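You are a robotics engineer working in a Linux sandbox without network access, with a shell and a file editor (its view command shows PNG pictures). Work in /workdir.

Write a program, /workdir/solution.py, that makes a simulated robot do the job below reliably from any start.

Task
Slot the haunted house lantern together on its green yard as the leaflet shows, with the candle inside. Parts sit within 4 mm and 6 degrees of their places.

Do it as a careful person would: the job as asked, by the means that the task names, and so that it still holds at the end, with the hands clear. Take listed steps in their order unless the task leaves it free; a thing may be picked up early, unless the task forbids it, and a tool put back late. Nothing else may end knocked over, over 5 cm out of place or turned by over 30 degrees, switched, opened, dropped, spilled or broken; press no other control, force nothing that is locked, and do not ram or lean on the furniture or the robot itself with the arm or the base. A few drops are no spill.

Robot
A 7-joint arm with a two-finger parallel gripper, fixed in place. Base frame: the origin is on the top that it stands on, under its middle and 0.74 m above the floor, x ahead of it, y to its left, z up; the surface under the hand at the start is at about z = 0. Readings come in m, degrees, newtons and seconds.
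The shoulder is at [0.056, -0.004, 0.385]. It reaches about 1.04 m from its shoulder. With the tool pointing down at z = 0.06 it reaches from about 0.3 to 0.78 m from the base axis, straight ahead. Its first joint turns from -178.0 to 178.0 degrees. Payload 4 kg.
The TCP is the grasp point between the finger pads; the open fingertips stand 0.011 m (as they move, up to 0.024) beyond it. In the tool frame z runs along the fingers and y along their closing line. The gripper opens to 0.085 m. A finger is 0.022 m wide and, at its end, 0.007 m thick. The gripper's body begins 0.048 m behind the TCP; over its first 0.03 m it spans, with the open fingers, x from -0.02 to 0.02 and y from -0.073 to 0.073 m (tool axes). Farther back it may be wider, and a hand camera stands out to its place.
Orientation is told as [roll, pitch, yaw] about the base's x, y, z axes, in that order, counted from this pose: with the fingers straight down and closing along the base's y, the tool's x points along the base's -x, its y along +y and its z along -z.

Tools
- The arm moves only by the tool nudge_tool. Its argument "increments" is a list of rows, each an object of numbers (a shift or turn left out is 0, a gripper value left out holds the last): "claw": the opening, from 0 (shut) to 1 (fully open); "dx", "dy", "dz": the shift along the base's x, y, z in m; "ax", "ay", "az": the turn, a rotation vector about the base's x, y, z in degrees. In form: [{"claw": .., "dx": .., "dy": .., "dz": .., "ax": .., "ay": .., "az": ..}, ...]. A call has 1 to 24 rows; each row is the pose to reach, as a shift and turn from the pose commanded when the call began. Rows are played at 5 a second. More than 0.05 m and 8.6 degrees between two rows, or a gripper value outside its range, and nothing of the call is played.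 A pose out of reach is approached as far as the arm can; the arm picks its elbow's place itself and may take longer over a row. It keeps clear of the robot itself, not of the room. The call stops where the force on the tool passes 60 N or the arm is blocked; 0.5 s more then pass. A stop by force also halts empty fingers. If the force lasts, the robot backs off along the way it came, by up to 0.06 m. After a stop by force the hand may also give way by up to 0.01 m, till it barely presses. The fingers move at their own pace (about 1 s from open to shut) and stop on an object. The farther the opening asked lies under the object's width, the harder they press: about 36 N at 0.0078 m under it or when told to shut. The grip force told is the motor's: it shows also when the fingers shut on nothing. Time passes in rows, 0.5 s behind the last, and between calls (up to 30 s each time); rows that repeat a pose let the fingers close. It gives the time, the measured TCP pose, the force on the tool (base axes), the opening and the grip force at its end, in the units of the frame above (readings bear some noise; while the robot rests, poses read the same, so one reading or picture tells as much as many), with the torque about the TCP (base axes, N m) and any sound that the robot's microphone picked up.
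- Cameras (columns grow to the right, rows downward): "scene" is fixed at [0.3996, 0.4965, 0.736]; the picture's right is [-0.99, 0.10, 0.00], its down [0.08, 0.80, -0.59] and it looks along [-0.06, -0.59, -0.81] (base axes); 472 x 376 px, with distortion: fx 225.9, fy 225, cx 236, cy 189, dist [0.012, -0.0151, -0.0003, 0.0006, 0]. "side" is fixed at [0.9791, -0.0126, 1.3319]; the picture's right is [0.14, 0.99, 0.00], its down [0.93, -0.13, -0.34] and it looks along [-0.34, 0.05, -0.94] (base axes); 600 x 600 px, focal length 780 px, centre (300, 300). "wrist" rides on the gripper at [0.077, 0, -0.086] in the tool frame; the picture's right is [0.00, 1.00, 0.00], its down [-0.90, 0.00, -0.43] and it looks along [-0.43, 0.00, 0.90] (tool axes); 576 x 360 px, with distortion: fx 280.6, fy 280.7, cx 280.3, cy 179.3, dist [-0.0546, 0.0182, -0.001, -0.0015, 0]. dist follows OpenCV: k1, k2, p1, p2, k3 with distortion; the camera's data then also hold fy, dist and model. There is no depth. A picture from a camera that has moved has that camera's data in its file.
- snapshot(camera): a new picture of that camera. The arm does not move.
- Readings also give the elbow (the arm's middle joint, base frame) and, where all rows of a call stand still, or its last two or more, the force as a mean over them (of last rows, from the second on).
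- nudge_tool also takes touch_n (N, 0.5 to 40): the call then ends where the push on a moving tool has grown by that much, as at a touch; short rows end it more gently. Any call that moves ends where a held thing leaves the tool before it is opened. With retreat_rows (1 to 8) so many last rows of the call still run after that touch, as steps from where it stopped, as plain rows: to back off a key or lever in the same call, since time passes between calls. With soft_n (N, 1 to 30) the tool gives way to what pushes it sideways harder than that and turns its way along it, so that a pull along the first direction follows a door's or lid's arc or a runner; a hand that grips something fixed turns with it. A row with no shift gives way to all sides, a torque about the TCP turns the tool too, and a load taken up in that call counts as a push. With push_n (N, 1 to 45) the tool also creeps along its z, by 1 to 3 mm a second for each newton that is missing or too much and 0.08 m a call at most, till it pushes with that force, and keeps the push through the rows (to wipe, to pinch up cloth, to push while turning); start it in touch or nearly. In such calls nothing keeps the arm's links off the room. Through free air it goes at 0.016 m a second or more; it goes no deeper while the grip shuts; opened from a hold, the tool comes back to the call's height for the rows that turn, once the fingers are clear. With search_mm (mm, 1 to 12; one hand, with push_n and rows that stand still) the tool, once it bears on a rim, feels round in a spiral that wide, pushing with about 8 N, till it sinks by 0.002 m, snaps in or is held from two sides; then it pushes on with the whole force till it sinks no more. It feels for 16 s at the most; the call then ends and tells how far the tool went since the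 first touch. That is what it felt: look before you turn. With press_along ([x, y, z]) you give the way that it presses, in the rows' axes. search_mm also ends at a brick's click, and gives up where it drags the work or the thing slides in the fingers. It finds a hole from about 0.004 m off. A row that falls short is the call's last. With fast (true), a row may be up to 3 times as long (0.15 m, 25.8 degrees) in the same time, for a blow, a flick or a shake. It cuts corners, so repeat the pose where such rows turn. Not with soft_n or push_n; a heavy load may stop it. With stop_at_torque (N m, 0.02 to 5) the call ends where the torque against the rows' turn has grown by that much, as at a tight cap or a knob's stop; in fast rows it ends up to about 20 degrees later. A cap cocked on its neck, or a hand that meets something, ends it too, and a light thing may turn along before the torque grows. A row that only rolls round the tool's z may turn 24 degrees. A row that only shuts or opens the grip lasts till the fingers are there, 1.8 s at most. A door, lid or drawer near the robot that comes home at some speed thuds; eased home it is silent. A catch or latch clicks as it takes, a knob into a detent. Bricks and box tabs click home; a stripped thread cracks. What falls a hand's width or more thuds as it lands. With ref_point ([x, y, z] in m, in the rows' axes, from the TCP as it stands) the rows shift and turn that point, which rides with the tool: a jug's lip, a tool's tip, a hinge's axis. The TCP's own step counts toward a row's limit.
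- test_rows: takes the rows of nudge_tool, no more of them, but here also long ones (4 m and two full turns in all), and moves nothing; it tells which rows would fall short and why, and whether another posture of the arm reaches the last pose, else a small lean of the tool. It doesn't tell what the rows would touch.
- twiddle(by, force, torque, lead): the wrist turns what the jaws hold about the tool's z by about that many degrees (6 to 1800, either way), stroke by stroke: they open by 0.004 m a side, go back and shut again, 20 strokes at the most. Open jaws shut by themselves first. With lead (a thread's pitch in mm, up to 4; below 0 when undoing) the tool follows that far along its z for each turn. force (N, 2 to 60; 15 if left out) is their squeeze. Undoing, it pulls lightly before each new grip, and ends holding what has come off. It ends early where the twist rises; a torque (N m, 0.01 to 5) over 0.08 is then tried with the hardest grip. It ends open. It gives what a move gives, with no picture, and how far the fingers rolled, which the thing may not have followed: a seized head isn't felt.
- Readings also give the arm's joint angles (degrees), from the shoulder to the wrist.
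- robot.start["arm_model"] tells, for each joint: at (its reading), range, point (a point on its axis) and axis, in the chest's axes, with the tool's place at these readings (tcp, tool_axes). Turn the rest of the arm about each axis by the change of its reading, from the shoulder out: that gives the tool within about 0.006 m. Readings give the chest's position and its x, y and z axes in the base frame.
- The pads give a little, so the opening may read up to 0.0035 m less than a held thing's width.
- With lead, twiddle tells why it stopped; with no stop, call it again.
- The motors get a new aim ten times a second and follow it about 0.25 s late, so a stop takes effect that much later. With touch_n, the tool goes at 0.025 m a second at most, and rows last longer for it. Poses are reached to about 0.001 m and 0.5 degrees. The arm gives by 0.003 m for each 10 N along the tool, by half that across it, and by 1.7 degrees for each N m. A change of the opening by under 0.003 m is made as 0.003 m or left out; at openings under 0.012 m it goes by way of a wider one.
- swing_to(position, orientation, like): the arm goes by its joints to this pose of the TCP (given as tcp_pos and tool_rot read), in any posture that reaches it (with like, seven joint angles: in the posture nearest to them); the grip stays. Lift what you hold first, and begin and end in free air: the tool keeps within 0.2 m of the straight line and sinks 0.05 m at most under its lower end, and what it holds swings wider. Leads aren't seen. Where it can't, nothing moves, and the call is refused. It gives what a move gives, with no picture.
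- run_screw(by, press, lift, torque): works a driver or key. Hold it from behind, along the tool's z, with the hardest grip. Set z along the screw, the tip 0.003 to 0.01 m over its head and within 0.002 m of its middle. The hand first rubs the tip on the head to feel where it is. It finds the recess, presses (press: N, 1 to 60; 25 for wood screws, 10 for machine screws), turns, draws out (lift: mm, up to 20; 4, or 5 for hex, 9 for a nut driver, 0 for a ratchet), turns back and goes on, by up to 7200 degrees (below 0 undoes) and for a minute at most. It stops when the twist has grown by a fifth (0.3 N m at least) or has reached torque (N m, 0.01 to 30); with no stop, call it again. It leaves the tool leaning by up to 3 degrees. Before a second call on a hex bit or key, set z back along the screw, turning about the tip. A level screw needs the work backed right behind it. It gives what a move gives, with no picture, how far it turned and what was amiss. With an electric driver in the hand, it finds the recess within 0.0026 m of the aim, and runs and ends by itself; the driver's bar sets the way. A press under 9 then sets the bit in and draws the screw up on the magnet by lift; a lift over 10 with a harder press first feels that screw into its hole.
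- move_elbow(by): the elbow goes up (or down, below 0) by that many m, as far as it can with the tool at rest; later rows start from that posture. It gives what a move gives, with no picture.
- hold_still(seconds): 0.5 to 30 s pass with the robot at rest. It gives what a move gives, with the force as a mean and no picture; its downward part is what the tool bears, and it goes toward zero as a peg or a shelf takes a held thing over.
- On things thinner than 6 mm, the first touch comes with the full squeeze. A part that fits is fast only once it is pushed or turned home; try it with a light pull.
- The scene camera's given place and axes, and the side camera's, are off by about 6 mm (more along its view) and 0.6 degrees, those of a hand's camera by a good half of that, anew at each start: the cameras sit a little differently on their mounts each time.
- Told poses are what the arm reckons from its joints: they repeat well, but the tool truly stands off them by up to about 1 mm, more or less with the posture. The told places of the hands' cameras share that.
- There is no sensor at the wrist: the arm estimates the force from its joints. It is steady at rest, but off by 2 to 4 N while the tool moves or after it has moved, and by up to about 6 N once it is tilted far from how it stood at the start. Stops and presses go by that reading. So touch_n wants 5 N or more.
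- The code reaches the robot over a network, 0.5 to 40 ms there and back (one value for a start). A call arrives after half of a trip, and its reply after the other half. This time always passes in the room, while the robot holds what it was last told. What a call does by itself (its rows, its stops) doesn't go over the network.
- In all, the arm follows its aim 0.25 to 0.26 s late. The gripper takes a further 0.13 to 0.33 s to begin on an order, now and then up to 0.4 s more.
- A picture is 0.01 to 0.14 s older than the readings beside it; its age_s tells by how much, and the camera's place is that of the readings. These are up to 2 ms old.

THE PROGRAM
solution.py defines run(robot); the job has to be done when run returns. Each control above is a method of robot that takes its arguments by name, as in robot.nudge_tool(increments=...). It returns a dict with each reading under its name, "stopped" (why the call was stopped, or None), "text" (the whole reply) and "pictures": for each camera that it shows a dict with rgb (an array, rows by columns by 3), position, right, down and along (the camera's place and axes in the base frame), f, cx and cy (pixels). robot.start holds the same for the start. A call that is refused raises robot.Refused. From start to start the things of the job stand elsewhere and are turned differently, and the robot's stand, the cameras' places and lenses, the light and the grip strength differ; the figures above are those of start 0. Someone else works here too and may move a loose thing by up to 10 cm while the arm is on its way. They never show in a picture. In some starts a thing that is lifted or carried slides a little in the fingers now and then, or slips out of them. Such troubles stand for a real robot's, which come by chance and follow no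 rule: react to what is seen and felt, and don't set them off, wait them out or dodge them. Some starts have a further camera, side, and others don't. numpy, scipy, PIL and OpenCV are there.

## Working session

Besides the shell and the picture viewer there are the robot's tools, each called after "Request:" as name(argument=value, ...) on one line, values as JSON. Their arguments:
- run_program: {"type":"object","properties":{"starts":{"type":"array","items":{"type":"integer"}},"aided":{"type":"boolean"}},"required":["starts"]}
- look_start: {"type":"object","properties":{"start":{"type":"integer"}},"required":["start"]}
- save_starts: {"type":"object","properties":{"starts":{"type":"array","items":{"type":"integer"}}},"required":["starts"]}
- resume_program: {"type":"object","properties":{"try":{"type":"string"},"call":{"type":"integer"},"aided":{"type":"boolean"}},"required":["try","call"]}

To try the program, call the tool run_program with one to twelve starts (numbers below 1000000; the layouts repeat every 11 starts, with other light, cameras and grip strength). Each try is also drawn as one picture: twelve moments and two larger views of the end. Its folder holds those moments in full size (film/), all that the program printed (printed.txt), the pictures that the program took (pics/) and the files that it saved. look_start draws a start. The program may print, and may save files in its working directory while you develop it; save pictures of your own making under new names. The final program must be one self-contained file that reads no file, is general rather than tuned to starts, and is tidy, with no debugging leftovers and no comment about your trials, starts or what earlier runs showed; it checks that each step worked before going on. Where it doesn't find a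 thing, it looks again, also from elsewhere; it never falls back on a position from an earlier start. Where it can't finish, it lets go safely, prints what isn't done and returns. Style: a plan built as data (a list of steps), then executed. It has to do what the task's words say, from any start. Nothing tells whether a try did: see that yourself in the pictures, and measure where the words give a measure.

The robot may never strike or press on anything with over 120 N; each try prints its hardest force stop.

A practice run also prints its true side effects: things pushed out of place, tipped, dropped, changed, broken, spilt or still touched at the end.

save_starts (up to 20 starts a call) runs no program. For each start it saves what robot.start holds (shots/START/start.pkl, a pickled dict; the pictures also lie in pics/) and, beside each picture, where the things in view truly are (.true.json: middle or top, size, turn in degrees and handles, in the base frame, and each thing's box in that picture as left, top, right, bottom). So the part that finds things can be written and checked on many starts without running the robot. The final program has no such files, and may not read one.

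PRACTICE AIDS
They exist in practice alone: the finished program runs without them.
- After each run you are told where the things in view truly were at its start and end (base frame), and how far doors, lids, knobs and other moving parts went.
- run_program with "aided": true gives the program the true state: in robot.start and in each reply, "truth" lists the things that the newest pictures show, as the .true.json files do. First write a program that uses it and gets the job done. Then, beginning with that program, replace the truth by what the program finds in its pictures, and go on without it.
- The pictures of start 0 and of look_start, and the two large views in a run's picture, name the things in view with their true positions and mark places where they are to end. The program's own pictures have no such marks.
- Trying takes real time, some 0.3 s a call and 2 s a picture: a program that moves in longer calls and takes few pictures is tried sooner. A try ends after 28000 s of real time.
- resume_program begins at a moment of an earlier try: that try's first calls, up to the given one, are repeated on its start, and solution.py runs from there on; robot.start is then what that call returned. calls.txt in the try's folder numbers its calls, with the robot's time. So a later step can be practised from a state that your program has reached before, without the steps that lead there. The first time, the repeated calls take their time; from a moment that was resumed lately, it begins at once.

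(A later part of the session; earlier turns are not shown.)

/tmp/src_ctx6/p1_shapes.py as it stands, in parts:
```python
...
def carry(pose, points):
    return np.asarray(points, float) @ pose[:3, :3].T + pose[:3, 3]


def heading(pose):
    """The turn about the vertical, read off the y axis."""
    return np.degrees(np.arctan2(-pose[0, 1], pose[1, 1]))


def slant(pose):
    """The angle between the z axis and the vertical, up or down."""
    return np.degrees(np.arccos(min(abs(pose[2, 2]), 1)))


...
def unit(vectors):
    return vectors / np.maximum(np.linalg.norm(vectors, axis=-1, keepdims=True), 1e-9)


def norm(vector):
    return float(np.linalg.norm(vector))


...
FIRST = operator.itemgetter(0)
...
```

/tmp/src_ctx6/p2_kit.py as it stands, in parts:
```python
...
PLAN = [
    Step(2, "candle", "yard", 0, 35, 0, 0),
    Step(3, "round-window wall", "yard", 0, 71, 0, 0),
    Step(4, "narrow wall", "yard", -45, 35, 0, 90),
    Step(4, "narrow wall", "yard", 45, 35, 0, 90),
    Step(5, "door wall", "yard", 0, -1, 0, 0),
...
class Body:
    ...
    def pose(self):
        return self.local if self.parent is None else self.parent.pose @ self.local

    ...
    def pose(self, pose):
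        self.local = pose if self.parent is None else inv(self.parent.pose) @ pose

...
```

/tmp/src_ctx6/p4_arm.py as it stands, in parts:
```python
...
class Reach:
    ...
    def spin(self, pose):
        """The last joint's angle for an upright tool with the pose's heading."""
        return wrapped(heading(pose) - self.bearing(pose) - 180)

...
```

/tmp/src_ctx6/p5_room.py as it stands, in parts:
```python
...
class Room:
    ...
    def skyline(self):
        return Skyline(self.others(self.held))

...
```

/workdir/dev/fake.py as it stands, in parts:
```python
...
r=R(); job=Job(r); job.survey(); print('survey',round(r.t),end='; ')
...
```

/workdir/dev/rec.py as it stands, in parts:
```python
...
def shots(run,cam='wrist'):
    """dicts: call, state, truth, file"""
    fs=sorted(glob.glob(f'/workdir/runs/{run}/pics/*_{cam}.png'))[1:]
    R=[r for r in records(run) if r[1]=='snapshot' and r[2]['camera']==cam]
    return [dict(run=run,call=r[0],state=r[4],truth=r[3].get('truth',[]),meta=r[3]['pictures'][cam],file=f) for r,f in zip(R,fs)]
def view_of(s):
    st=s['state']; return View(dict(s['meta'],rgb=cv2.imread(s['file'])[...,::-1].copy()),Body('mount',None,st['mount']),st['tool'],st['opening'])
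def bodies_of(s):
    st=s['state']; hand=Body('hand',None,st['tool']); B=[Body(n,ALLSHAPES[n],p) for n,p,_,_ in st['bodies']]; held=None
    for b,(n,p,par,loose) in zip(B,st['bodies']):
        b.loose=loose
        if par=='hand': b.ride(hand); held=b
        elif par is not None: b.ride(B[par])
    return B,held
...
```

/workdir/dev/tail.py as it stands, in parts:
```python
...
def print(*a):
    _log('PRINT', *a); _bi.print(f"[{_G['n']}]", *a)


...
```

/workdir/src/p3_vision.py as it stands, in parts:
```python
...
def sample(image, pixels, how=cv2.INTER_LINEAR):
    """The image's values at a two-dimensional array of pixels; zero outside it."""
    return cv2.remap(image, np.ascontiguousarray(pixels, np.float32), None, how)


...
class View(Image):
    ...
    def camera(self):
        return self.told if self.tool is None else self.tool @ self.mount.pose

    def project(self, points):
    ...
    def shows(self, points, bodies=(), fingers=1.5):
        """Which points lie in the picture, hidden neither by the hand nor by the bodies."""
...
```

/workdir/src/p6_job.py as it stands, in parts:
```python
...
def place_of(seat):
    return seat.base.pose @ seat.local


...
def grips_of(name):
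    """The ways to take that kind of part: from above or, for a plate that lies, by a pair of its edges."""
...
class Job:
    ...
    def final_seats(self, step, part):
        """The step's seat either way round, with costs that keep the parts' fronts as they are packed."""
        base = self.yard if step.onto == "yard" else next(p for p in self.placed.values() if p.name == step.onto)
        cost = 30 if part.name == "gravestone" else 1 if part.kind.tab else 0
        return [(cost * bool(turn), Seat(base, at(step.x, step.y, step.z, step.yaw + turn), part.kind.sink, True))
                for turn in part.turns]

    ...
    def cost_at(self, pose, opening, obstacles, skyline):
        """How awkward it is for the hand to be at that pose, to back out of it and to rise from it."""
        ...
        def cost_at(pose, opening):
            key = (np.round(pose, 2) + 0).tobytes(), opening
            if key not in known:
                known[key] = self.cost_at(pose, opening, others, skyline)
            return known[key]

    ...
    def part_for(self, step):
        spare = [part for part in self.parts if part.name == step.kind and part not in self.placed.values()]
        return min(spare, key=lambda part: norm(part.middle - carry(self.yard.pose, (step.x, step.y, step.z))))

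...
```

Request:
run_program(starts=[26,27,28,29,30,31,32,33,34,35,36], aided=false)

```text
start 26: the program ran to its end; ended at 589 s after 271 calls; force stops 0; side effects: none; picture: runs/019_start26/film.png
truly, at the start (base frame, m): lantern yard middle [0.362, 0.313, 0.011], turned 86.0 degrees; round-window wall middle [0.296, 0.1, 0.055], turned 91.0 degrees; narrow wall middle [0.299, -0.015, 0.055], turned 91.0 degrees; narrow wall middle [0.383, 0.666, 0.055], turned 91.0 degrees; door wall middle [0.36, 0.101, 0.055], turned 91.0 degrees; rooftop bat middle [0.424, 0.102, 0.035], turned 91.0 degrees; bare tree middle [0.317, 0.665, 0.069], turned 91.0 degrees; gravestone middle [0.448, 0.666, 0.036], turned 91.0 degrees; gravestone middle [0.427, -0.013, 0.036], turned 91.0 degrees; picket fence middle [0.363, -0.014, 0.034], turned 91.0 degrees; picket fence middle [0.488, 0.104, 0.034], turned 91.0 degrees; battery candle middle [0.49, 0.552, 0.05], turned 91.0 degrees; tower roof middle [0.355, 0.555, 0.06], turned 91.0 degrees; lantern parts board middle [0.394, 0.047, 0.01], turned 91.0 degrees
truly, at the end (base frame, m): lantern yard middle [0.362, 0.313, 0.011], turned 86.0 degrees; round-window wall middle [0.291, 0.318, 0.057], turned 86.0 degrees; narrow wall middle [0.324, 0.27, 0.057], turned 176.0 degrees; narrow wall middle [0.33, 0.361, 0.057], turned 176.0 degrees; door wall middle [0.363, 0.313, 0.057], turned 86.0 degrees; rooftop bat middle [0.327, 0.317, 0.194], turned 86.0 degrees; bare tree middle [0.328, 0.407, 0.071], turned -94.0 degrees; gravestone middle [0.371, 0.224, 0.038], turned 86.0 degrees; gravestone middle [0.306, 0.223, 0.038], turned 86.0 degrees; picket fence middle [0.444, 0.378,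 0.036], turned 86.0 degrees; picket fence middle [0.435, 0.238, 0.036], turned 86.0 degrees; battery candle middle [0.327, 0.316, 0.036], turned 86.0 degrees; tower roof middle [0.327, 0.317, 0.139], turned 87.0 degrees; lantern leaflet middle [0.09, 0.364, 0.133], turned 96.0 degrees; lantern fittings board middle [0.415, 0.607, 0.01], turned 91.0 degrees; lantern parts board middle [0.394, 0.047, 0.01], turned 91.0 degrees
The lantern is built.

start 27: the program ran to its end; ended at 566 s after 260 calls; force stops 0; side effects: none; picture: runs/019_start27/film.png
truly, at the start (base frame, m): lantern yard middle [0.523, 0.014, 0.011], turned 45.0 degrees; round-window wall middle [0.315, -0.085, 0.055], turned 43.0 degrees; narrow wall middle [0.231, -0.163, 0.055], turned 43.0 degrees; narrow wall middle [0.733, 0.268, 0.055], turned 50.0 degrees; door wall middle [0.359, -0.132, 0.055], turned 43.0 degrees; rooftop bat middle [0.402, -0.179, 0.035], turned 43.0 degrees; bare tree middle [0.683, 0.311, 0.069], turned 50.0 degrees; gravestone middle [0.783, 0.227, 0.036], turned 50.0 degrees; gravestone middle [0.318, -0.257, 0.036], turned 43.0 degrees; picket fence middle [0.275, -0.21, 0.034], turned 43.0 degrees; picket fence middle [0.446, -0.226, 0.034], turned 43.0 degrees; battery candle middle [0.741, 0.113, 0.05], turned 50.0 degrees; tower roof middle [0.64, 0.203, 0.06], turned 50.0 degrees; lantern parts board middle [0.341, -0.193, 0.01], turned 43.0 degrees
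truly, at the end (base frame, m): lantern yard middle [0.523, 0.014, 0.011], turned 45.0 degrees; round-window wall middle [0.473, 0.064, 0.057], turned 45.0 degrees; narrow wall middle [0.467, 0.007, 0.057], turned 135.0 degrees; narrow wall middle [0.531, 0.071, 0.057], turned 135.0 degrees; door wall middle [0.524, 0.013, 0.057], turned 45.0 degrees; rooftop bat middle [0.499, 0.038, 0.194], turned 45.0 degrees; bare tree middle [0.56, 0.107, 0.071], turned -135.0 degrees; gravestone middle [0.472, -0.059, 0.038], turned 45.0 degrees; gravestone middle [0.422, -0.017, 0.038], turned 45.0 degrees; picket fence middle [0.628, 0.009, 0.036], turned 45.0 degrees; picket fence middle [0.529, -0.09, 0.036], turned 45.0 degrees; battery candle middle [0.499, 0.039, 0.036], turned 45.0 degrees; tower roof middle [0.499, 0.038, 0.139], turned 46.0 degrees; lantern parts board middle [0.341, -0.193, 0.01], turned 43.0 degrees; lantern leaflet middle [0.277, 0.22, 0.133], turned 39.0 degrees; lantern fittings board middle [0.719, 0.203, 0.01], turned 50.0 degrees
The lantern is built.

start 28: the program ran to its end; ended at 567 s after 256 calls; force stops 0; side effects: none; picture: runs/019_start28/film.png
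truly, at the start (base frame, m): lantern yard middle [0.526, 0.034, 0.011], turned 51.0 degrees; round-window wall middle [0.302, -0.056, 0.055], turned 46.0 degrees; narrow wall middle [0.222, -0.139, 0.055], turned 46.0 degrees; narrow wall middle [0.745, 0.279, 0.055], turned 45.0 degrees; door wall middle [0.348, -0.1, 0.055], turned 46.0 degrees; rooftop bat middle [0.394, -0.144, 0.035], turned 46.0 degrees; bare tree middle [0.698, 0.326, 0.069], turned 45.0 degrees; gravestone middle [0.79, 0.233, 0.036], turned 45.0 degrees; gravestone middle [0.315, -0.227, 0.036], turned 46.0 degrees; picket fence middle [0.268, -0.183, 0.034], turned 46.0 degrees; picket fence middle [0.44, -0.188, 0.034], turned 46.0 degrees; battery candle middle [0.737, 0.124, 0.05], turned 45.0 degrees; tower roof middle [0.646, 0.223, 0.06], turned 45.0 degrees; lantern leaflet middle [0.278, 0.234, 0.133], turned 43.0 degrees
truly, at the end (base frame, m): lantern yard middle [0.526, 0.034, 0.011], turned 51.0 degrees; round-window wall middle [0.471, 0.078, 0.057], turned 51.0 degrees; narrow wall middle [0.471, 0.02, 0.057], turned -39.0 degrees; narrow wall middle [0.527, 0.091, 0.057], turned 141.0 degrees; door wall middle [0.527, 0.033, 0.057], turned 51.0 degrees; rooftop bat middle [0.499, 0.055, 0.194], turned 51.0 degrees; bare tree middle [0.552, 0.13, 0.071], turned -128.0 degrees; gravestone middle [0.483, -0.045, 0.038], turned 52.0 degrees; gravestone middle [0.429, -0.009, 0.038], turned 52.0 degrees; picket fence middle [0.631, 0.04, 0.036], turned 51.0 degrees; picket fence middle [0.544, -0.07, 0.036], turned 51.0 degrees; battery candle middle [0.499, 0.055, 0.036], turned 51.0 degrees; tower roof middle [0.499, 0.055, 0.139], turned 52.0 degrees; lantern parts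 board middle [0.334, -0.162, 0.01], turned 46.0 degrees; lantern leaflet middle [0.278, 0.234, 0.133], turned 43.0 degrees; lantern fittings board middle [0.724, 0.216, 0.01], turned 45.0 degrees
The lantern is built.

start 29: the program ran to its end; ended at 563 s after 259 calls; force stops 0; side effects: none; picture: runs/019_start29/film.png
truly, at the start (base frame, m): lantern yard middle [0.494, 0.014, 0.011], turned 49.0 degrees; round-window wall middle [0.297, -0.091, 0.055], turned 46.0 degrees; narrow wall middle [0.217, -0.174, 0.055], turned 46.0 degrees; narrow wall middle [0.742, 0.277, 0.055], turned 48.0 degrees; door wall middle [0.343, -0.136, 0.055], turned 46.0 degrees; rooftop bat middle [0.389, -0.18, 0.035], turned 46.0 degrees; bare tree middle [0.693, 0.321, 0.069], turned 48.0 degrees; gravestone middle [0.791, 0.233, 0.036], turned 48.0 degrees; gravestone middle [0.309, -0.263, 0.036], turned 46.0 degrees; picket fence middle [0.263, -0.219, 0.034], turned 46.0 degrees; picket fence middle [0.435, -0.225, 0.034], turned 46.0 degrees; battery candle middle [0.743, 0.121, 0.05], turned 48.0 degrees; tower roof middle [0.646, 0.215, 0.06], turned 48.0 degrees; lantern parts board middle [0.329, -0.198, 0.01], turned 46.0 degrees
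truly, at the end (base frame, m): lantern yard middle [0.493, 0.014, 0.011], turned 49.0 degrees; round-window wall middle [0.44, 0.061, 0.057], turned 49.0 degrees; narrow wall middle [0.438, 0.003, 0.057], turned 138.0 degrees; narrow wall middle [0.497, 0.071, 0.057], turned 139.0 degrees; door wall middle [0.494, 0.013, 0.057], turned 49.0 degrees; rooftop bat middle [0.468, 0.037, 0.194], turned 49.0 degrees; bare tree middle [0.524, 0.109, 0.071], turned -131.0 degrees; gravestone middle [0.447, -0.062, 0.038], turned 49.0 degrees; gravestone middle [0.394, -0.023, 0.038], turned 49.0 degrees; picket fence middle [0.598, 0.015, 0.036], turned 49.0 degrees; picket fence middle [0.506, -0.09, 0.036], turned 49.0 degrees; battery candle middle [0.467, 0.037, 0.036], turned 49.0 degrees; tower roof middle [0.468, 0.037, 0.139], turned 49.0 degrees; lantern parts board middle [0.329, -0.198, 0.01], turned 46.0 degrees; lantern leaflet middle [0.284, 0.226, 0.133], turned 33.0 degrees
The lantern is built.

start 30: the program ran to its end; ended at 594 s after 270 calls; force stops 0; side effects: none; picture: runs/019_start30/film.png
truly, at the start (base frame, m): lantern yard middle [0.513, 0.036, 0.011], turned 56.0 degrees; round-window wall middle [0.298, -0.075, 0.055], turned 41.0 degrees; narrow wall middle [0.211, -0.15, 0.055], turned 41.0 degrees; narrow wall middle [0.745, 0.279, 0.055], turned 45.0 degrees; door wall middle [0.34, -0.123, 0.055], turned 41.0 degrees; rooftop bat middle [0.382, -0.171, 0.035], turned 41.0 degrees; bare tree middle [0.698, 0.326, 0.069], turned 45.0 degrees; gravestone middle [0.79, 0.233, 0.036], turned 45.0 degrees; gravestone middle [0.296, -0.247, 0.036], turned 41.0 degrees; picket fence middle [0.254, -0.198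, 0.034], turned 41.0 degrees; picket fence middle [0.424, -0.219, 0.034], turned 41.0 degrees; battery candle middle [0.737, 0.124, 0.05], turned 45.0 degrees; tower roof middle [0.646, 0.223, 0.06], turned 45.0 degrees; lantern leaflet middle [0.322, 0.285, 0.133], turned 58.0 degrees; lantern parts board middle [0.321, -0.183, 0.01], turned 41.0 degrees; lantern fittings board middle [0.724, 0.216, 0.01], turned 45.0 degrees
truly, at the end (base frame, m): lantern yard middle [0.513, 0.036, 0.011], turned 56.0 degrees; round-window wall middle [0.454, 0.075, 0.057], turned 56.0 degrees; narrow wall middle [0.459, 0.018, 0.057], turned -34.0 degrees; narrow wall middle [0.51, 0.092, 0.057], turned 146.0 degrees; door wall middle [0.515, 0.035, 0.057], turned 56.0 degrees; rooftop bat middle [0.485, 0.055, 0.194], turned 56.0 degrees; bare tree middle [0.531, 0.134, 0.071], turned -123.0 degrees; gravestone middle [0.477, -0.046, 0.038], turned 56.0 degrees; gravestone middle [0.42, -0.015, 0.038], turned 56.0 degrees; picket fence middle [0.617, 0.051, 0.036], turned 56.0 degrees; picket fence middle [0.539, -0.066, 0.036], turned 56.0 degrees; battery candle middle [0.485, 0.055, 0.036], turned 15.0 degrees; tower roof middle [0.485, 0.055, 0.139], turned 57.0 degrees; lantern fittings board middle [0.724, 0.216, 0.01], turned 45.0 degrees; lantern leaflet middle [0.322, 0.285, 0.133], turned 58.0 degrees; lantern parts board middle [0.321, -0.183, 0.01], turned 41.0 degrees
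The lantern is built.

start 31: the program ran to its end; ended at 647 s after 285 calls; force stops 0; side effects: none; picture: runs/019_start31/film.png
truly, at the start (base frame, m): lantern yard middle [0.527, 0.037, 0.011], turned 44.0 degrees; round-window wall middle [0.302, -0.079, 0.055], turned 48.0 degrees; narrow wall middle [0.226, -0.165, 0.055], turned 48.0 degrees; narrow wall middle [0.745, 0.279, 0.055], turned 45.0 degrees; door wall middle [0.35, -0.122, 0.055], turned 48.0 degrees; rooftop bat middle [0.398, -0.164, 0.035], turned 48.0 degrees; bare tree middle [0.698, 0.326, 0.069], turned 45.0 degrees; gravestone middle [0.791, 0.233, 0.036], turned 45.0 degrees; gravestone middle [0.321, -0.25, 0.036], turned 48.0 degrees; picket fence middle [0.274, -0.208, 0.034], turned 48.0 degrees; picket fence middle [0.446, -0.207, 0.034], turned 48.0 degrees; battery candle middle [0.738, 0.124, 0.05], turned 45.0 degrees; tower roof middle [0.646, 0.223, 0.06], turned 45.0 degrees; lantern parts board middle [0.338, -0.184, 0.01], turned 48.0 degrees
truly, at the end (base frame, m): lantern yard middle [0.527, 0.037, 0.011], turned 44.0 degrees; round-window wall middle [0.477, 0.087, 0.057], turned 44.0 degrees; narrow wall middle [0.471, 0.03, 0.057], turned 135.0 degrees; narrow wall middle [0.535, 0.093, 0.057], turned 135.0 degrees; door wall middle [0.528, 0.036, 0.057], turned 44.0 degrees; rooftop bat middle [0.502, 0.061, 0.194], turned 44.0 degrees; bare tree middle [0.565, 0.129, 0.071], turned -136.0 degrees; gravestone middle [0.475, -0.036, 0.038], turned 44.0 degrees; gravestone middle [0.425, 0.007, 0.038], turned 44.0 degrees; picket fence middle [0.632, 0.03, 0.036], turned 45.0 degrees; picket fence middle [0.532, -0.068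, 0.036], turned 44.0 degrees; battery candle middle [0.503, 0.061, 0.036], turned 44.0 degrees; tower roof middle [0.502, 0.062, 0.139], turned 45.0 degrees; lantern leaflet middle [0.285, 0.23, 0.133], turned 54.0 degrees; lantern parts board middle [0.338, -0.184, 0.01], turned 48.0 degrees; lantern fittings board middle [0.724, 0.216, 0.01], turned 45.0 degrees
The lantern is built.

start 32: the program ran to its end; ended at 570 s after 261 calls; force stops 0; side effects: none; picture: runs/019_start32/film.png
truly, at the start (base frame, m): lantern yard middle [0.441, 0.019, 0.011], turned 44.0 degrees; round-window wall middle [0.261, -0.126, 0.055], turned 49.0 degrees; narrow wall middle [0.185, -0.212, 0.055], turned 49.0 degrees; narrow wall middle [0.716, 0.252, 0.055], turned 57.0 degrees; door wall middle [0.309, -0.168, 0.055], turned 49.0 degrees; rooftop bat middle [0.357, -0.21, 0.035], turned 49.0 degrees; bare tree middle [0.661, 0.288, 0.069], turned 57.0 degrees; gravestone middle [0.771, 0.217, 0.036], turned 57.0 degrees; gravestone middle [0.281, -0.297, 0.036], turned 49.0 degrees; picket fence middle [0.233, -0.254, 0.034], turned 49.0 degrees; picket fence middle [0.405, -0.252, 0.034], turned 49.0 degrees; battery candle middle [0.742, 0.098, 0.05], turned 57.0 degrees; tower roof middle [0.631, 0.176, 0.06], turned 57.0 degrees; lantern parts board middle [0.298, -0.23, 0.01], turned 49.0 degrees
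truly, at the end (base frame, m): lantern yard middle [0.441, 0.019, 0.011], turned 44.0 degrees; round-window wall middle [0.392, 0.07, 0.057], turned 43.0 degrees; narrow wall middle [0.384, 0.013, 0.057], turned 134.0 degrees; narrow wall middle [0.449, 0.075, 0.057], turned 134.0 degrees; door wall middle [0.441, 0.018, 0.057], turned 44.0 degrees; rooftop bat middle [0.417, 0.044, 0.194], turned 44.0 degrees; bare tree middle [0.479, 0.111, 0.071], turned -136.0 degrees; gravestone middle [0.388, -0.053, 0.038], turned 44.0 degrees; gravestone middle [0.339, -0.01, 0.038], turned 44.0 degrees; picket fence middle [0.546, 0.011, 0.036], turned 44.0 degrees; picket fence middle [0.444, -0.086, 0.036], turned 44.0 degrees; battery candle middle [0.417, 0.044, 0.036], turned 44.0 degrees; tower roof middle [0.417, 0.044, 0.139], turned 44.0 degrees; lantern leaflet middle [0.283, 0.251, 0.133], turned 33.0 degrees; lantern parts board middle [0.298, -0.23, 0.01], turned 49.0 degrees
The lantern is built.

start 33: the program ran to its end; ended at 552 s after 259 calls; force stops 0; side effects: none; picture: runs/019_start33/film.png
truly, at the start (base frame, m): lantern yard middle [0.488, 0.067, 0.011], turned 46.0 degrees; round-window wall middle [0.272, -0.036, 0.055], turned 44.0 degrees; narrow wall middle [0.19, -0.115, 0.055], turned 44.0 degrees; narrow wall middle [0.709, 0.315, 0.055], turned 45.0 degrees; door wall middle [0.317, -0.082, 0.055], turned 44.0 degrees; rooftop bat middle [0.361, -0.128, 0.035], turned 44.0 degrees; bare tree middle [0.663, 0.361, 0.069], turned 45.0 degrees; gravestone middle [0.755, 0.269, 0.036], turned 45.0 degrees; gravestone middle [0.278, -0.208, 0.036], turned 44.0 degrees; picket fence middle [0.234, -0.162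, 0.034], turned 44.0 degrees; picket fence middle [0.405, -0.174, 0.034], turned 44.0 degrees; battery candle middle [0.702, 0.159, 0.05], turned 45.0 degrees; tower roof middle [0.61, 0.258, 0.06], turned 45.0 degrees; lantern parts board middle [0.3, -0.143, 0.01], turned 44.0 degrees
truly, at the end (base frame, m): lantern yard middle [0.488, 0.067, 0.011], turned 46.0 degrees; round-window wall middle [0.437, 0.116, 0.057], turned 46.0 degrees; narrow wall middle [0.432, 0.058, 0.057], turned -44.0 degrees; narrow wall middle [0.494, 0.123, 0.057], turned 136.0 degrees; door wall middle [0.489, 0.066, 0.057], turned 46.0 degrees; rooftop bat middle [0.463, 0.091, 0.194], turned 46.0 degrees; bare tree middle [0.523, 0.16, 0.071], turned -134.0 degrees; gravestone middle [0.438, -0.007, 0.038], turned 46.0 degrees; gravestone middle [0.388, 0.033, 0.038], turned 46.0 degrees; picket fence middle [0.593, 0.063, 0.036], turned 46.0 degrees; picket fence middle [0.497, -0.038, 0.036], turned 46.0 degrees; battery candle middle [0.463, 0.091, 0.036], turned 45.0 degrees; tower roof middle [0.463, 0.091, 0.139], turned 47.0 degrees; lantern parts board middle [0.3, -0.143, 0.01], turned 44.0 degrees; lantern leaflet middle [0.257, 0.297, 0.133], turned 56.0 degrees; lantern fittings board middle [0.689, 0.251, 0.01], turned 45.0 degrees
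The lantern is built.

start 34: the program ran to its end; ended at 597 s after 263 calls; force stops 0; side effects: none; picture: runs/019_start34/film.png
truly, at the start (base frame, m): lantern yard middle [0.523, 0.014, 0.011], turned 45.0 degrees; round-window wall middle [0.309, -0.076, 0.055], turned 48.0 degrees; narrow wall middle [0.232, -0.162, 0.055], turned 48.0 degrees; narrow wall middle [0.738, 0.269, 0.055], turned 39.0 degrees; door wall middle [0.356, -0.119, 0.055], turned 48.0 degrees; rooftop bat middle [0.404, -0.161, 0.035], turned 48.0 degrees; bare tree middle [0.696, 0.32, 0.069], turned 39.0 degrees; gravestone middle [0.779, 0.218, 0.036], turned 39.0 degrees; gravestone middle [0.327, -0.247, 0.036], turned 48.0 degrees; picket fence middle [0.28, -0.204, 0.034], turned 48.0 degrees; picket fence middle [0.452, -0.204, 0.034], turned 48.0 degrees; battery candle middle [0.716, 0.114, 0.05], turned 39.0 degrees; tower roof middle [0.634, 0.222, 0.06], turned 39.0 degrees; lantern leaflet middle [0.289, 0.238, 0.133], turned 35.0 degrees
truly, at the end (base frame, m): lantern yard middle [0.523, 0.014, 0.011], turned 45.0 degrees; round-window wall middle [0.473, 0.064, 0.057], turned 45.0 degrees; narrow wall middle [0.466, 0.007, 0.057], turned 135.0 degrees; narrow wall middle [0.531, 0.071, 0.057], turned 135.0 degrees; door wall middle [0.524, 0.013, 0.057], turned 45.0 degrees; rooftop bat middle [0.499, 0.038, 0.194], turned 45.0 degrees; bare tree middle [0.56, 0.108, 0.071], turned -135.0 degrees; gravestone middle [0.472, -0.058, 0.038], turned 45.0 degrees; gravestone middle [0.422, -0.017, 0.038], turned 45.0 degrees; picket fence middle [0.628, 0.009, 0.036], turned 45.0 degrees; picket fence middle [0.529, -0.091,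 0.036], turned 45.0 degrees; battery candle middle [0.499, 0.039, 0.036], turned 45.0 degrees; tower roof middle [0.499, 0.038, 0.139], turned 46.0 degrees; lantern parts board middle [0.345, -0.181, 0.01], turned 48.0 degrees; lantern leaflet middle [0.289, 0.238, 0.133], turned 35.0 degrees; lantern fittings board middle [0.711, 0.207, 0.01], turned 39.0 degrees
The lantern is built.

start 35: the program ran to its end; ended at 584 s after 261 calls; force stops 0; side effects: none; picture: runs/019_start35/film.png
truly, at the start (base frame, m): lantern yard middle [0.41, 0.33, 0.011], turned 90.0 degrees; round-window wall middle [0.334, 0.12, 0.055], turned 89.0 degrees; narrow wall middle [0.331, 0.005, 0.055], turned 89.0 degrees; narrow wall middle [0.383, 0.664, 0.055], turned 83.0 degrees; door wall middle [0.398, 0.118, 0.055], turned 89.0 degrees; rooftop bat middle [0.462, 0.117, 0.035], turned 89.0 degrees; bare tree middle [0.318, 0.672, 0.069], turned 83.0 degrees; gravestone middle [0.448, 0.657, 0.036], turned 83.0 degrees; gravestone middle [0.459, 0.002, 0.036], turned 89.0 degrees; picket fence middle [0.395, 0.003, 0.034], turned 89.0 degrees; picket fence middle [0.526, 0.115, 0.034], turned 89.0 degrees; battery candle middle [0.474, 0.538, 0.05], turned 83.0 degrees; tower roof middle [0.341, 0.558, 0.06], turned 83.0 degrees; lantern leaflet middle [0.083, 0.383, 0.133], turned 104.0 degrees; lantern fittings board middle [0.407, 0.602, 0.01], turned 83.0 degrees
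truly, at the end (base frame, m): lantern yard middle [0.41, 0.33, 0.011], turned 90.0 degrees; round-window wall middle [0.339, 0.33, 0.057], turned 90.0 degrees; narrow wall middle [0.375, 0.285, 0.057], turned -180.0 degrees; narrow wall middle [0.375, 0.375, 0.057], turned 180.0 degrees; door wall middle [0.411, 0.33, 0.057], turned 90.0 degrees; rooftop bat middle [0.375, 0.33, 0.194], turned 90.0 degrees; bare tree middle [0.37, 0.422, 0.071], turned -90.0 degrees; gravestone middle [0.425, 0.242, 0.038], turned 90.0 degrees; gravestone middle [0.36, 0.236, 0.038], turned 90.0 degrees; picket fence middle [0.488, 0.4, 0.036], turned 90.0 degrees; picket fence middle [0.488, 0.26, 0.036], turned 90.0 degrees; battery candle middle [0.376, 0.33, 0.036], turned 90.0 degrees; tower roof middle [0.375, 0.33, 0.139], turned 91.0 degrees; lantern parts board middle [0.429, 0.063, 0.01], turned 89.0 degrees; lantern leaflet middle [0.083, 0.383, 0.133], turned 104.0 degrees; lantern fittings board middle [0.407, 0.602, 0.01], turned 83.0 degrees
The lantern is built.

start 36: the program ran to its end; ended at 604 s after 270 calls; force stops 0; side effects: none; picture: runs/019_start36/film.png
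truly, at the start (base frame, m): lantern yard middle [0.476, -0.033, 0.011], turned 50.0 degrees; round-window wall middle [0.247, -0.106, 0.055], turned 44.0 degrees; narrow wall middle [0.165, -0.186, 0.055], turned 44.0 degrees; narrow wall middle [0.705, 0.237, 0.055], turned 48.0 degrees; door wall middle [0.292, -0.152, 0.055], turned 44.0 degrees; rooftop bat middle [0.337, -0.197, 0.035], turned 44.0 degrees; bare tree middle [0.656, 0.281, 0.069], turned 48.0 degrees; gravestone middle [0.754, 0.194, 0.036], turned 48.0 degrees; gravestone middle [0.254, -0.278, 0.036], turned 44.0 degrees; picket fence middle [0.21, -0.232, 0.034], turned 44.0 degrees; picket fence middle [0.381, -0.243, 0.034], turned 44.0 degrees; battery candle middle [0.707, 0.082, 0.05], turned 48.0 degrees; tower roof middle [0.609, 0.175, 0.06], turned 48.0 degrees; lantern leaflet middle [0.276, 0.244, 0.133], turned 36.0 degrees; lantern fittings board middle [0.688, 0.173, 0.01], turned 48.0 degrees
truly, at the end (base frame, m): lantern yard middle [0.476, -0.033, 0.011], turned 50.0 degrees; round-window wall middle [0.422, 0.013, 0.057], turned 49.0 degrees; narrow wall middle [0.42, -0.044, 0.057], turned 139.0 degrees; narrow wall middle [0.478, 0.024, 0.057], turned 139.0 degrees; door wall middle [0.476, -0.034, 0.057], turned 49.0 degrees; rooftop bat middle [0.449, -0.01, 0.194], turned 50.0 degrees; bare tree middle [0.505, 0.063, 0.071], turned -130.0 degrees; gravestone middle [0.43, -0.11, 0.038], turned 49.0 degrees; gravestone middle [0.377, -0.072, 0.038], turned 49.0 degrees; picket fence middle [0.58, -0.03, 0.036], turned 50.0 degrees; picket fence middle [0.49, -0.137, 0.036], turned 49.0 degrees; battery candle middle [0.45, -0.01, 0.036], turned 56.0 degrees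; tower roof middle [0.449, -0.01, 0.139], turned 50.0 degrees; lantern parts board middle [0.276, -0.213, 0.01], turned 44.0 degrees; lantern fittings board middle [0.688, 0.173, 0.01], turned 48.0 degrees; lantern leaflet middle [0.276, 0.244, 0.133], turned 36.0 degrees
The lantern is built.
```

```bash
cd /workdir; ls runs/019_start26; cat runs/019_start26/printed.txt | cut -c1-300 | head; cat runs/019_start31/printed.txt | cut -c1-300 | head -5; grep -c . runs/019_start31/calls.txt; head -3 runs/019_start31/calls.txt | cut -c1-300
```

```text
calls.txt
film
film.png
pics
printed.txt
solution.py
The lantern is built.
The lantern is built.
285
1 1.0 s nudge_tool
2 3.8 s swing_to
3 3.8 s snapshot
```

View /workdir/runs/019_start31/film.png

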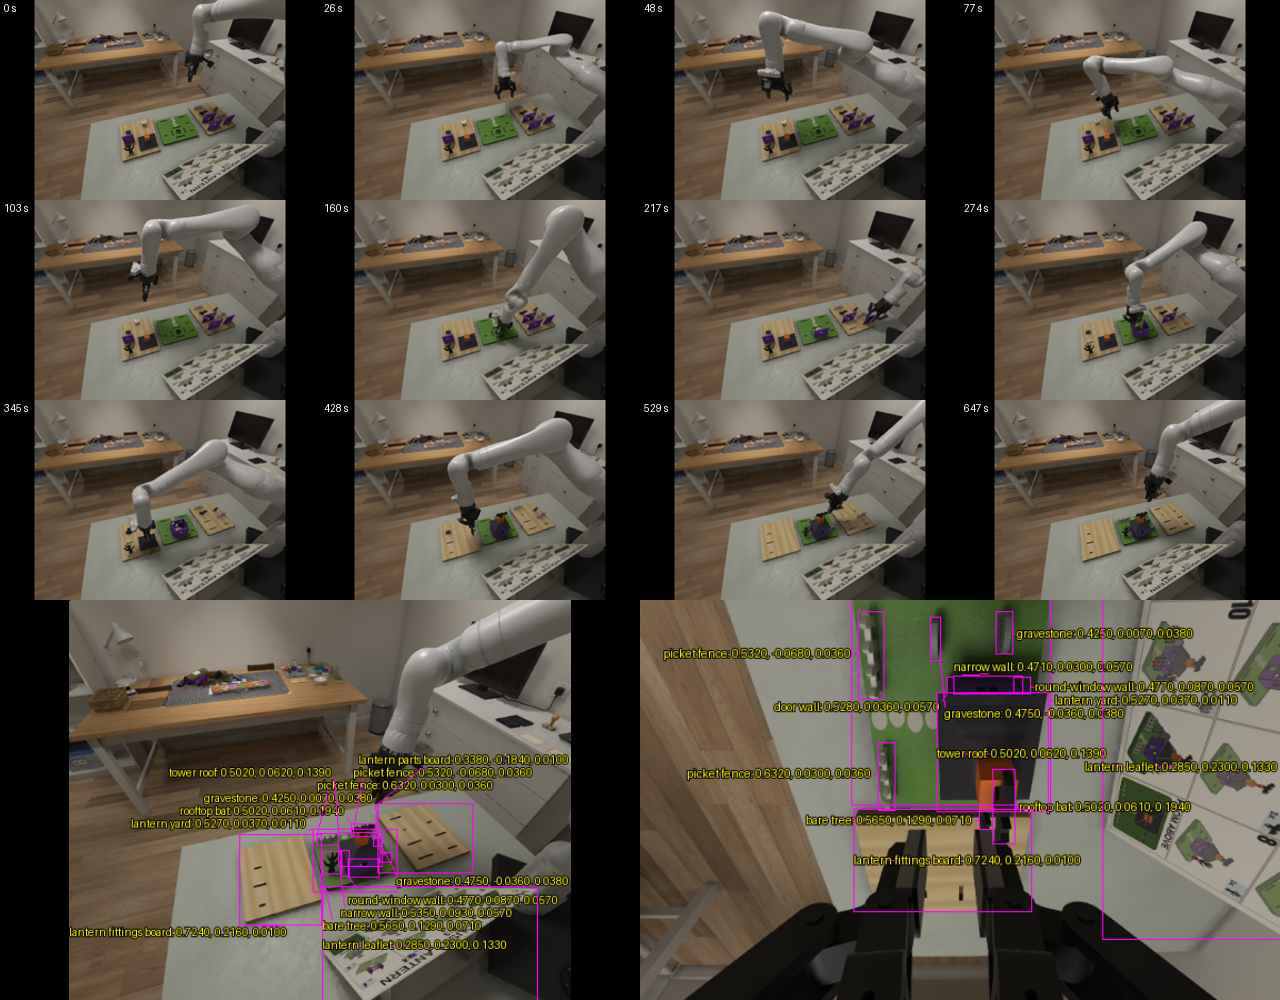

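```bash
cd /workdir; cat > dev/meas.py <<'EOF'
import numpy as np,sys
# order: yard, round, narrow, narrow, door, bat, tree, grave, grave, fence, fence, candle, roof  (x y z yaw)
T={'round':[(0,71,57,0)],'narrow':[(-45,35,57,90),(45,35,57,90)],'door':[(0,-1,57,0)],'bat':[(0,35,194,0)],'tree':[(92,40,71,0)],
   'grave':[(-94,50,38,0),(-88,-15,38,0)],'fence':[(-70,-78,36,0),(70,-78,36,0)],'candle':[(0,35,36,0)],'roof':[(0,35,139,0)]}
N='round narrow narrow door bat tree grave grave fence fence candle roof'.split()
for l in sys.stdin:
    if not l.strip(): continue
    s,*r=l.split(';'); R=np.array([x.split() for x in r],float); y=R[0]; a=np.radians(y[3]); M=np.array([[np.cos(a),np.sin(a)],[-np.sin(a),np.cos(a)]]); out=[];used=set()
    for n,p in zip(N,R[1:]):
        q=np.r_[M@(p[:2]-y[:2]),p[2]]; t=min(T[n],key=lambda t:np.linalg.norm(q-t[:3])); used.add((n,t))
        out.append((np.linalg.norm(q-t[:3]),0 if n=='candle' else abs((p[3]-y[3]-t[3]+90)%180-90),n))
    print(s,'places filled',len(used),'worst mm %.1f (%s)'%max((o[0],o[2]) for o in out),'worst deg',max(o[1] for o in out))
EOF
python3 dev/meas.py <<'EOF'
26;362 313 11 86;291 318 57 86;324 270 57 176;330 361 57 176;363 313 57 86;327 317 194 86;328 407 71 -94;371 224 38 86;306 223 38 86;444 378 36 86;435 238 36 86;327 316 36 86;327 317 139 87
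27;523 14 11 45;473 64 57 45;467 7 57 135;531 71 57 135;524 13 57 45;499 38 194 45;560 107 71 -135;472 -59 38 45;422 -17 38 45;628 9 36 45;529 -90 36 45;499 39 36 45;499 38 139 46
28;526 34 11 51;471 78 57 51;471 20 57 -39;527 91 57 141;527 33 57 51;499 55 194 51;552 130 71 -128;483 -45 38 52;429 -9 38 52;631 40 36 51;544 -70 36 51;499 55 36 51;499 55 139 52
29;493 14 11 49;440 61 57 49;438 3 57 138;497 71 57 139;494 13 57 49;468 37 194 49;524 109 71 -131;447 -62 38 49;394 -23 38 49;598 15 36 49;506 -90 36 49;467 37 36 49;468 37 139 49
30;513 36 11 56;454 75 57 56;459 18 57 -34;510 92 57 146;515 35 57 56;485 55 194 56;531 134 71 -123;477 -46 38 56;420 -15 38 56;617 51 36 56;539 -66 36 56;485 55 36 15;485 55 139 57
31;527 37 11 44;477 87 57 44;471 30 57 135;535 93 57 135;528 36 57 44;502 61 194 44;565 129 71 -136;475 -36 38 44;425 7 38 44;632 30 36 45;532 -68 36 44;503 61 36 44;502 62 139 45
32;441 19 11 44;392 70 57 43;384 13 57 134;449 75 57 134;441 18 57 44;417 44 194 44;479 111 71 -136;388 -53 38 44;339 -10 38 44;546 11 36 44;444 -86 36 44;417 44 36 44;417 44 139 44
33;488 67 11 46;437 116 57 46;432 58 57 -44;494 123 57 136;489 66 57 46;463 91 194 46;523 160 71 -134;438 -7 38 46;388 33 38 46;593 63 36 46;497 -38 36 46;463 91 36 45;463 91 139 47
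34;523 14 11 45;473 64 57 45;466 7 57 135;531 71 57 135;524 13 57 45;499 38 194 45;560 108 71 -135;472 -58 38 45;422 -17 38 45;628 9 36 45;529 -91 36 45;499 39 36 45;499 38 139 46
35;410 330 11 90;339 330 57 90;375 285 57 -180;375 375 57 180;411 330 57 90;375 330 194 90;370 422 71 -90;425 242 38 90;360 236 38 90;488 400 36 90;488 260 36 90;376 330 36 90;375 330 139 91
36;476 -33 11 50;422 13 57 49;420 -44 57 139;478 24 57 139;476 -34 57 49;449 -10 194 50;505 63 71 -130;430 -110 38 49;377 -72 38 49;580 -30 36 50;490 -137 36 49;450 -10 36 56;449 -10 139 50
EOF
ls runs/019_start31/film start0/pics
```

```text
26 places filled 12 worst mm 1.6 (roof) worst deg 1.0
27 places filled 12 worst mm 1.1 (roof) worst deg 1.0
28 places filled 12 worst mm 1.7 (grave) worst deg 1.0
29 places filled 12 worst mm 1.4 (roof) worst deg 1.0
30 places filled 12 worst mm 1.4 (grave) worst deg 1.0
31 places filled 12 worst mm 1.4 (grave) worst deg 1.0
32 places filled 12 worst mm 0.9 (fence) worst deg 1.0
33 places filled 12 worst mm 1.7 (grave) worst deg 1.0
34 places filled 12 worst mm 1.1 (roof) worst deg 1.0
35 places filled 12 worst mm 1.0 (candle) worst deg 1.0
36 places filled 12 worst mm 1.0 (narrow) worst deg 1.0
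runs/019_start31/film:
00_0s.png
01_26s.png
02_48s.png
03_77s.png
04_103s.png
05_160s.png
06_217s.png
07_274s.png
08_345s.png
09_428s.png
10_529s.png
11_647s.png

start0/pics:
000_scene.json
000_scene.png
000_side.json
000_side.png
000_wrist.json
000_wrist.png
```

```bash
cd /workdir/dev; export OMP_NUM_THREADS=1 OPENBLAS_NUM_THREADS=1; cat > tree.py <<'EOF'
src=open('/workdir/dev/fake.py').read().split("ch=job.choose")[0]; exec(src)
for st in PLAN:
    p=job.part_for(st)
    if st.kind in('tree',):
        others,sky=job.room.others(p),job.room.skyline()
        for c,seat in job.final_seats(st,p):
            rows=[(round(g.cost+job.cost_at(p.pose@g.pose,g.opening,others,sky),1),round(job.cost_at(place_of(seat)@g.pose,min(g.opening,g.width+14),others,sky),1),round(abs(job.arm.reach.spin(p.pose@g.pose)-job.arm.reach.spin(place_of(seat)@g.pose))/150,1),round(slant(g.pose)),round(heading(g.pose))) for g in grips_of(p.name)]
            print(round(heading(seat.local)),[tuple(map(float,r)) for r in sorted(rows,key=lambda r:sum(r[:3]))[:2]],end=' | ')
        print(); break
    seat=min(job.final_seats(st,p),key=FIRST)[1]; p.parent,p.local,p.loose=seat.base,seat.local,False; job.placed[st]=p
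EOF
for n in 0 1 2 3 4 5 6 7 8 9 10; do python3 tree.py $n; done 2>&1 | cut -c1-220
cat > /tmp/tr.py <<'EOF'
exec(open('/workdir/dev/rec.py').read())
tiles={1:[], -1:[]}
for run in ['018_start1005','018_start1008','018_start1003']:
    for s in shots(run):
        B,held=bodies_of(s); t=[b for b in B if b.name=='tree']
        if not t or t[0] is held or t[0].loose or t[0].parent is None or t[0].parent.name!='fittings board': continue
        t=t[0]; v=view_of(s); ray=unit(v.camera[:3,3]-t.middle); f=ray@t.pose[:3,1]
        seen=v.shows(carry(t.pose,t.shape.skin),[b for b in B if b is not t]).mean()
        if seen>0.85: tiles[int(np.sign(f))].append((abs(f)/norm(v.camera[:3,3]-t.middle),s,t,v))
out=[]
for k in tiles:
    for sc,s,t,v in sorted(tiles[k],key=FIRST,reverse=True)[:2]:
        xs,zs=np.meshgrid(np.arange(-40,40,.3),np.arange(120,-5,-.3)); px=v.project(carry(t.pose,np.stack([xs,0*xs+3*k,zs],-1)))
        out.append(np.clip(sample(cv2.imread(s['file']),px,cv2.INTER_CUBIC)*1.6,0,255).astype(np.uint8)); print(k,round(sc*1000,2))
cv2.imwrite('/tmp/tr.png',np.hstack(out))
EOF
python3 /tmp/tr.py
```

```text
survey 36; 0 [(1.3, 44.3, 0.1, 0.0, 180.0), (13.3, 44.3, 0.1, 0.0, 180.0)] | 180 [(5.4, 0.1, 1.2, 30.0, 0.0), (17.4, 0.1, 1.2, 30.0, 0.0)] | 
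survey 35; 0 [(inf, inf, 0.3, 90.0, 0.0), (inf, inf, 0.3, 90.0, 0.0)] | 180 [(3.8, 1.2, 1.1, 30.0, 180.0), (15.8, 1.2, 1.1, 30.0, 180.0)] | 
survey 37; 0 [(inf, inf, 0.3, 90.0, 0.0), (inf, inf, 0.3, 90.0, 0.0)] | 180 [(3.8, 0.8, 1.1, 30.0, 180.0), (5.3, 0.1, 1.3, 30.0, 0.0)] | 
survey 35; 0 [(0.1, 44.4, 0.1, 0.0, 180.0), (12.1, 44.4, 0.1, 0.0, 180.0)] | 180 [(1.8, 0.1, 1.3, 10.0, 0.0), (3.0, 0.1, 1.2, 20.0, 0.0)] | 
survey 35; 0 [(inf, inf, 0.2, 90.0, 0.0), (inf, inf, 0.2, 90.0, 0.0)] | 180 [(2.0, 0.1, 1.2, 10.0, 0.0), (3.0, 0.1, 1.2, 20.0, 0.0)] | 
survey 34; 0 [(1.0, 44.4, 0.1, 0.0, 180.0), (13.0, 44.4, 0.1, 0.0, 180.0)] | 180 [(1.8, 0.1, 1.2, 10.0, 0.0), (3.0, 0.1, 1.2, 20.0, 0.0)] | 
survey 36; 0 [(inf, inf, 0.3, 90.0, 0.0), (inf, inf, 0.3, 90.0, 0.0)] | 180 [(2.7, 0.1, 1.3, 10.0, 0.0), (3.7, 0.1, 1.3, 20.0, 0.0)] | 
survey 34; 0 [(inf, inf, 0.3, 90.0, 0.0), (inf, inf, 0.3, 90.0, 0.0)] | 180 [(2.2, 0.1, 1.3, 10.0, 0.0), (3.1, 0.1, 1.2, 20.0, 0.0)] | 
survey 36; 0 [(inf, inf, 0.3, 90.0, 0.0), (inf, inf, 0.3, 90.0, 0.0)] | 180 [(2.7, 0.1, 1.3, 10.0, 0.0), (3.6, 0.1, 1.3, 20.0, 0.0)] | 
survey 36; 0 [(inf, inf, 0.2, 90.0, 0.0), (inf, inf, 0.2, 90.0, 0.0)] | 180 [(2.7, 0.1, 1.3, 10.0, 0.0), (3.6, 0.1, 1.2, 20.0, 0.0)] | 
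survey 35; 0 [(0.1, 44.3, 0.0, 0.0, 180.0), (12.1, 44.3, 0.0, 0.0, 180.0)] | 180 [(1.7, 0.1, 1.1, 10.0, 0.0), (2.9, 0.1, 1.1, 20.0, 0.0)] | 
1 0.75
1 0.69
-1 1.68
-1 1.62
```

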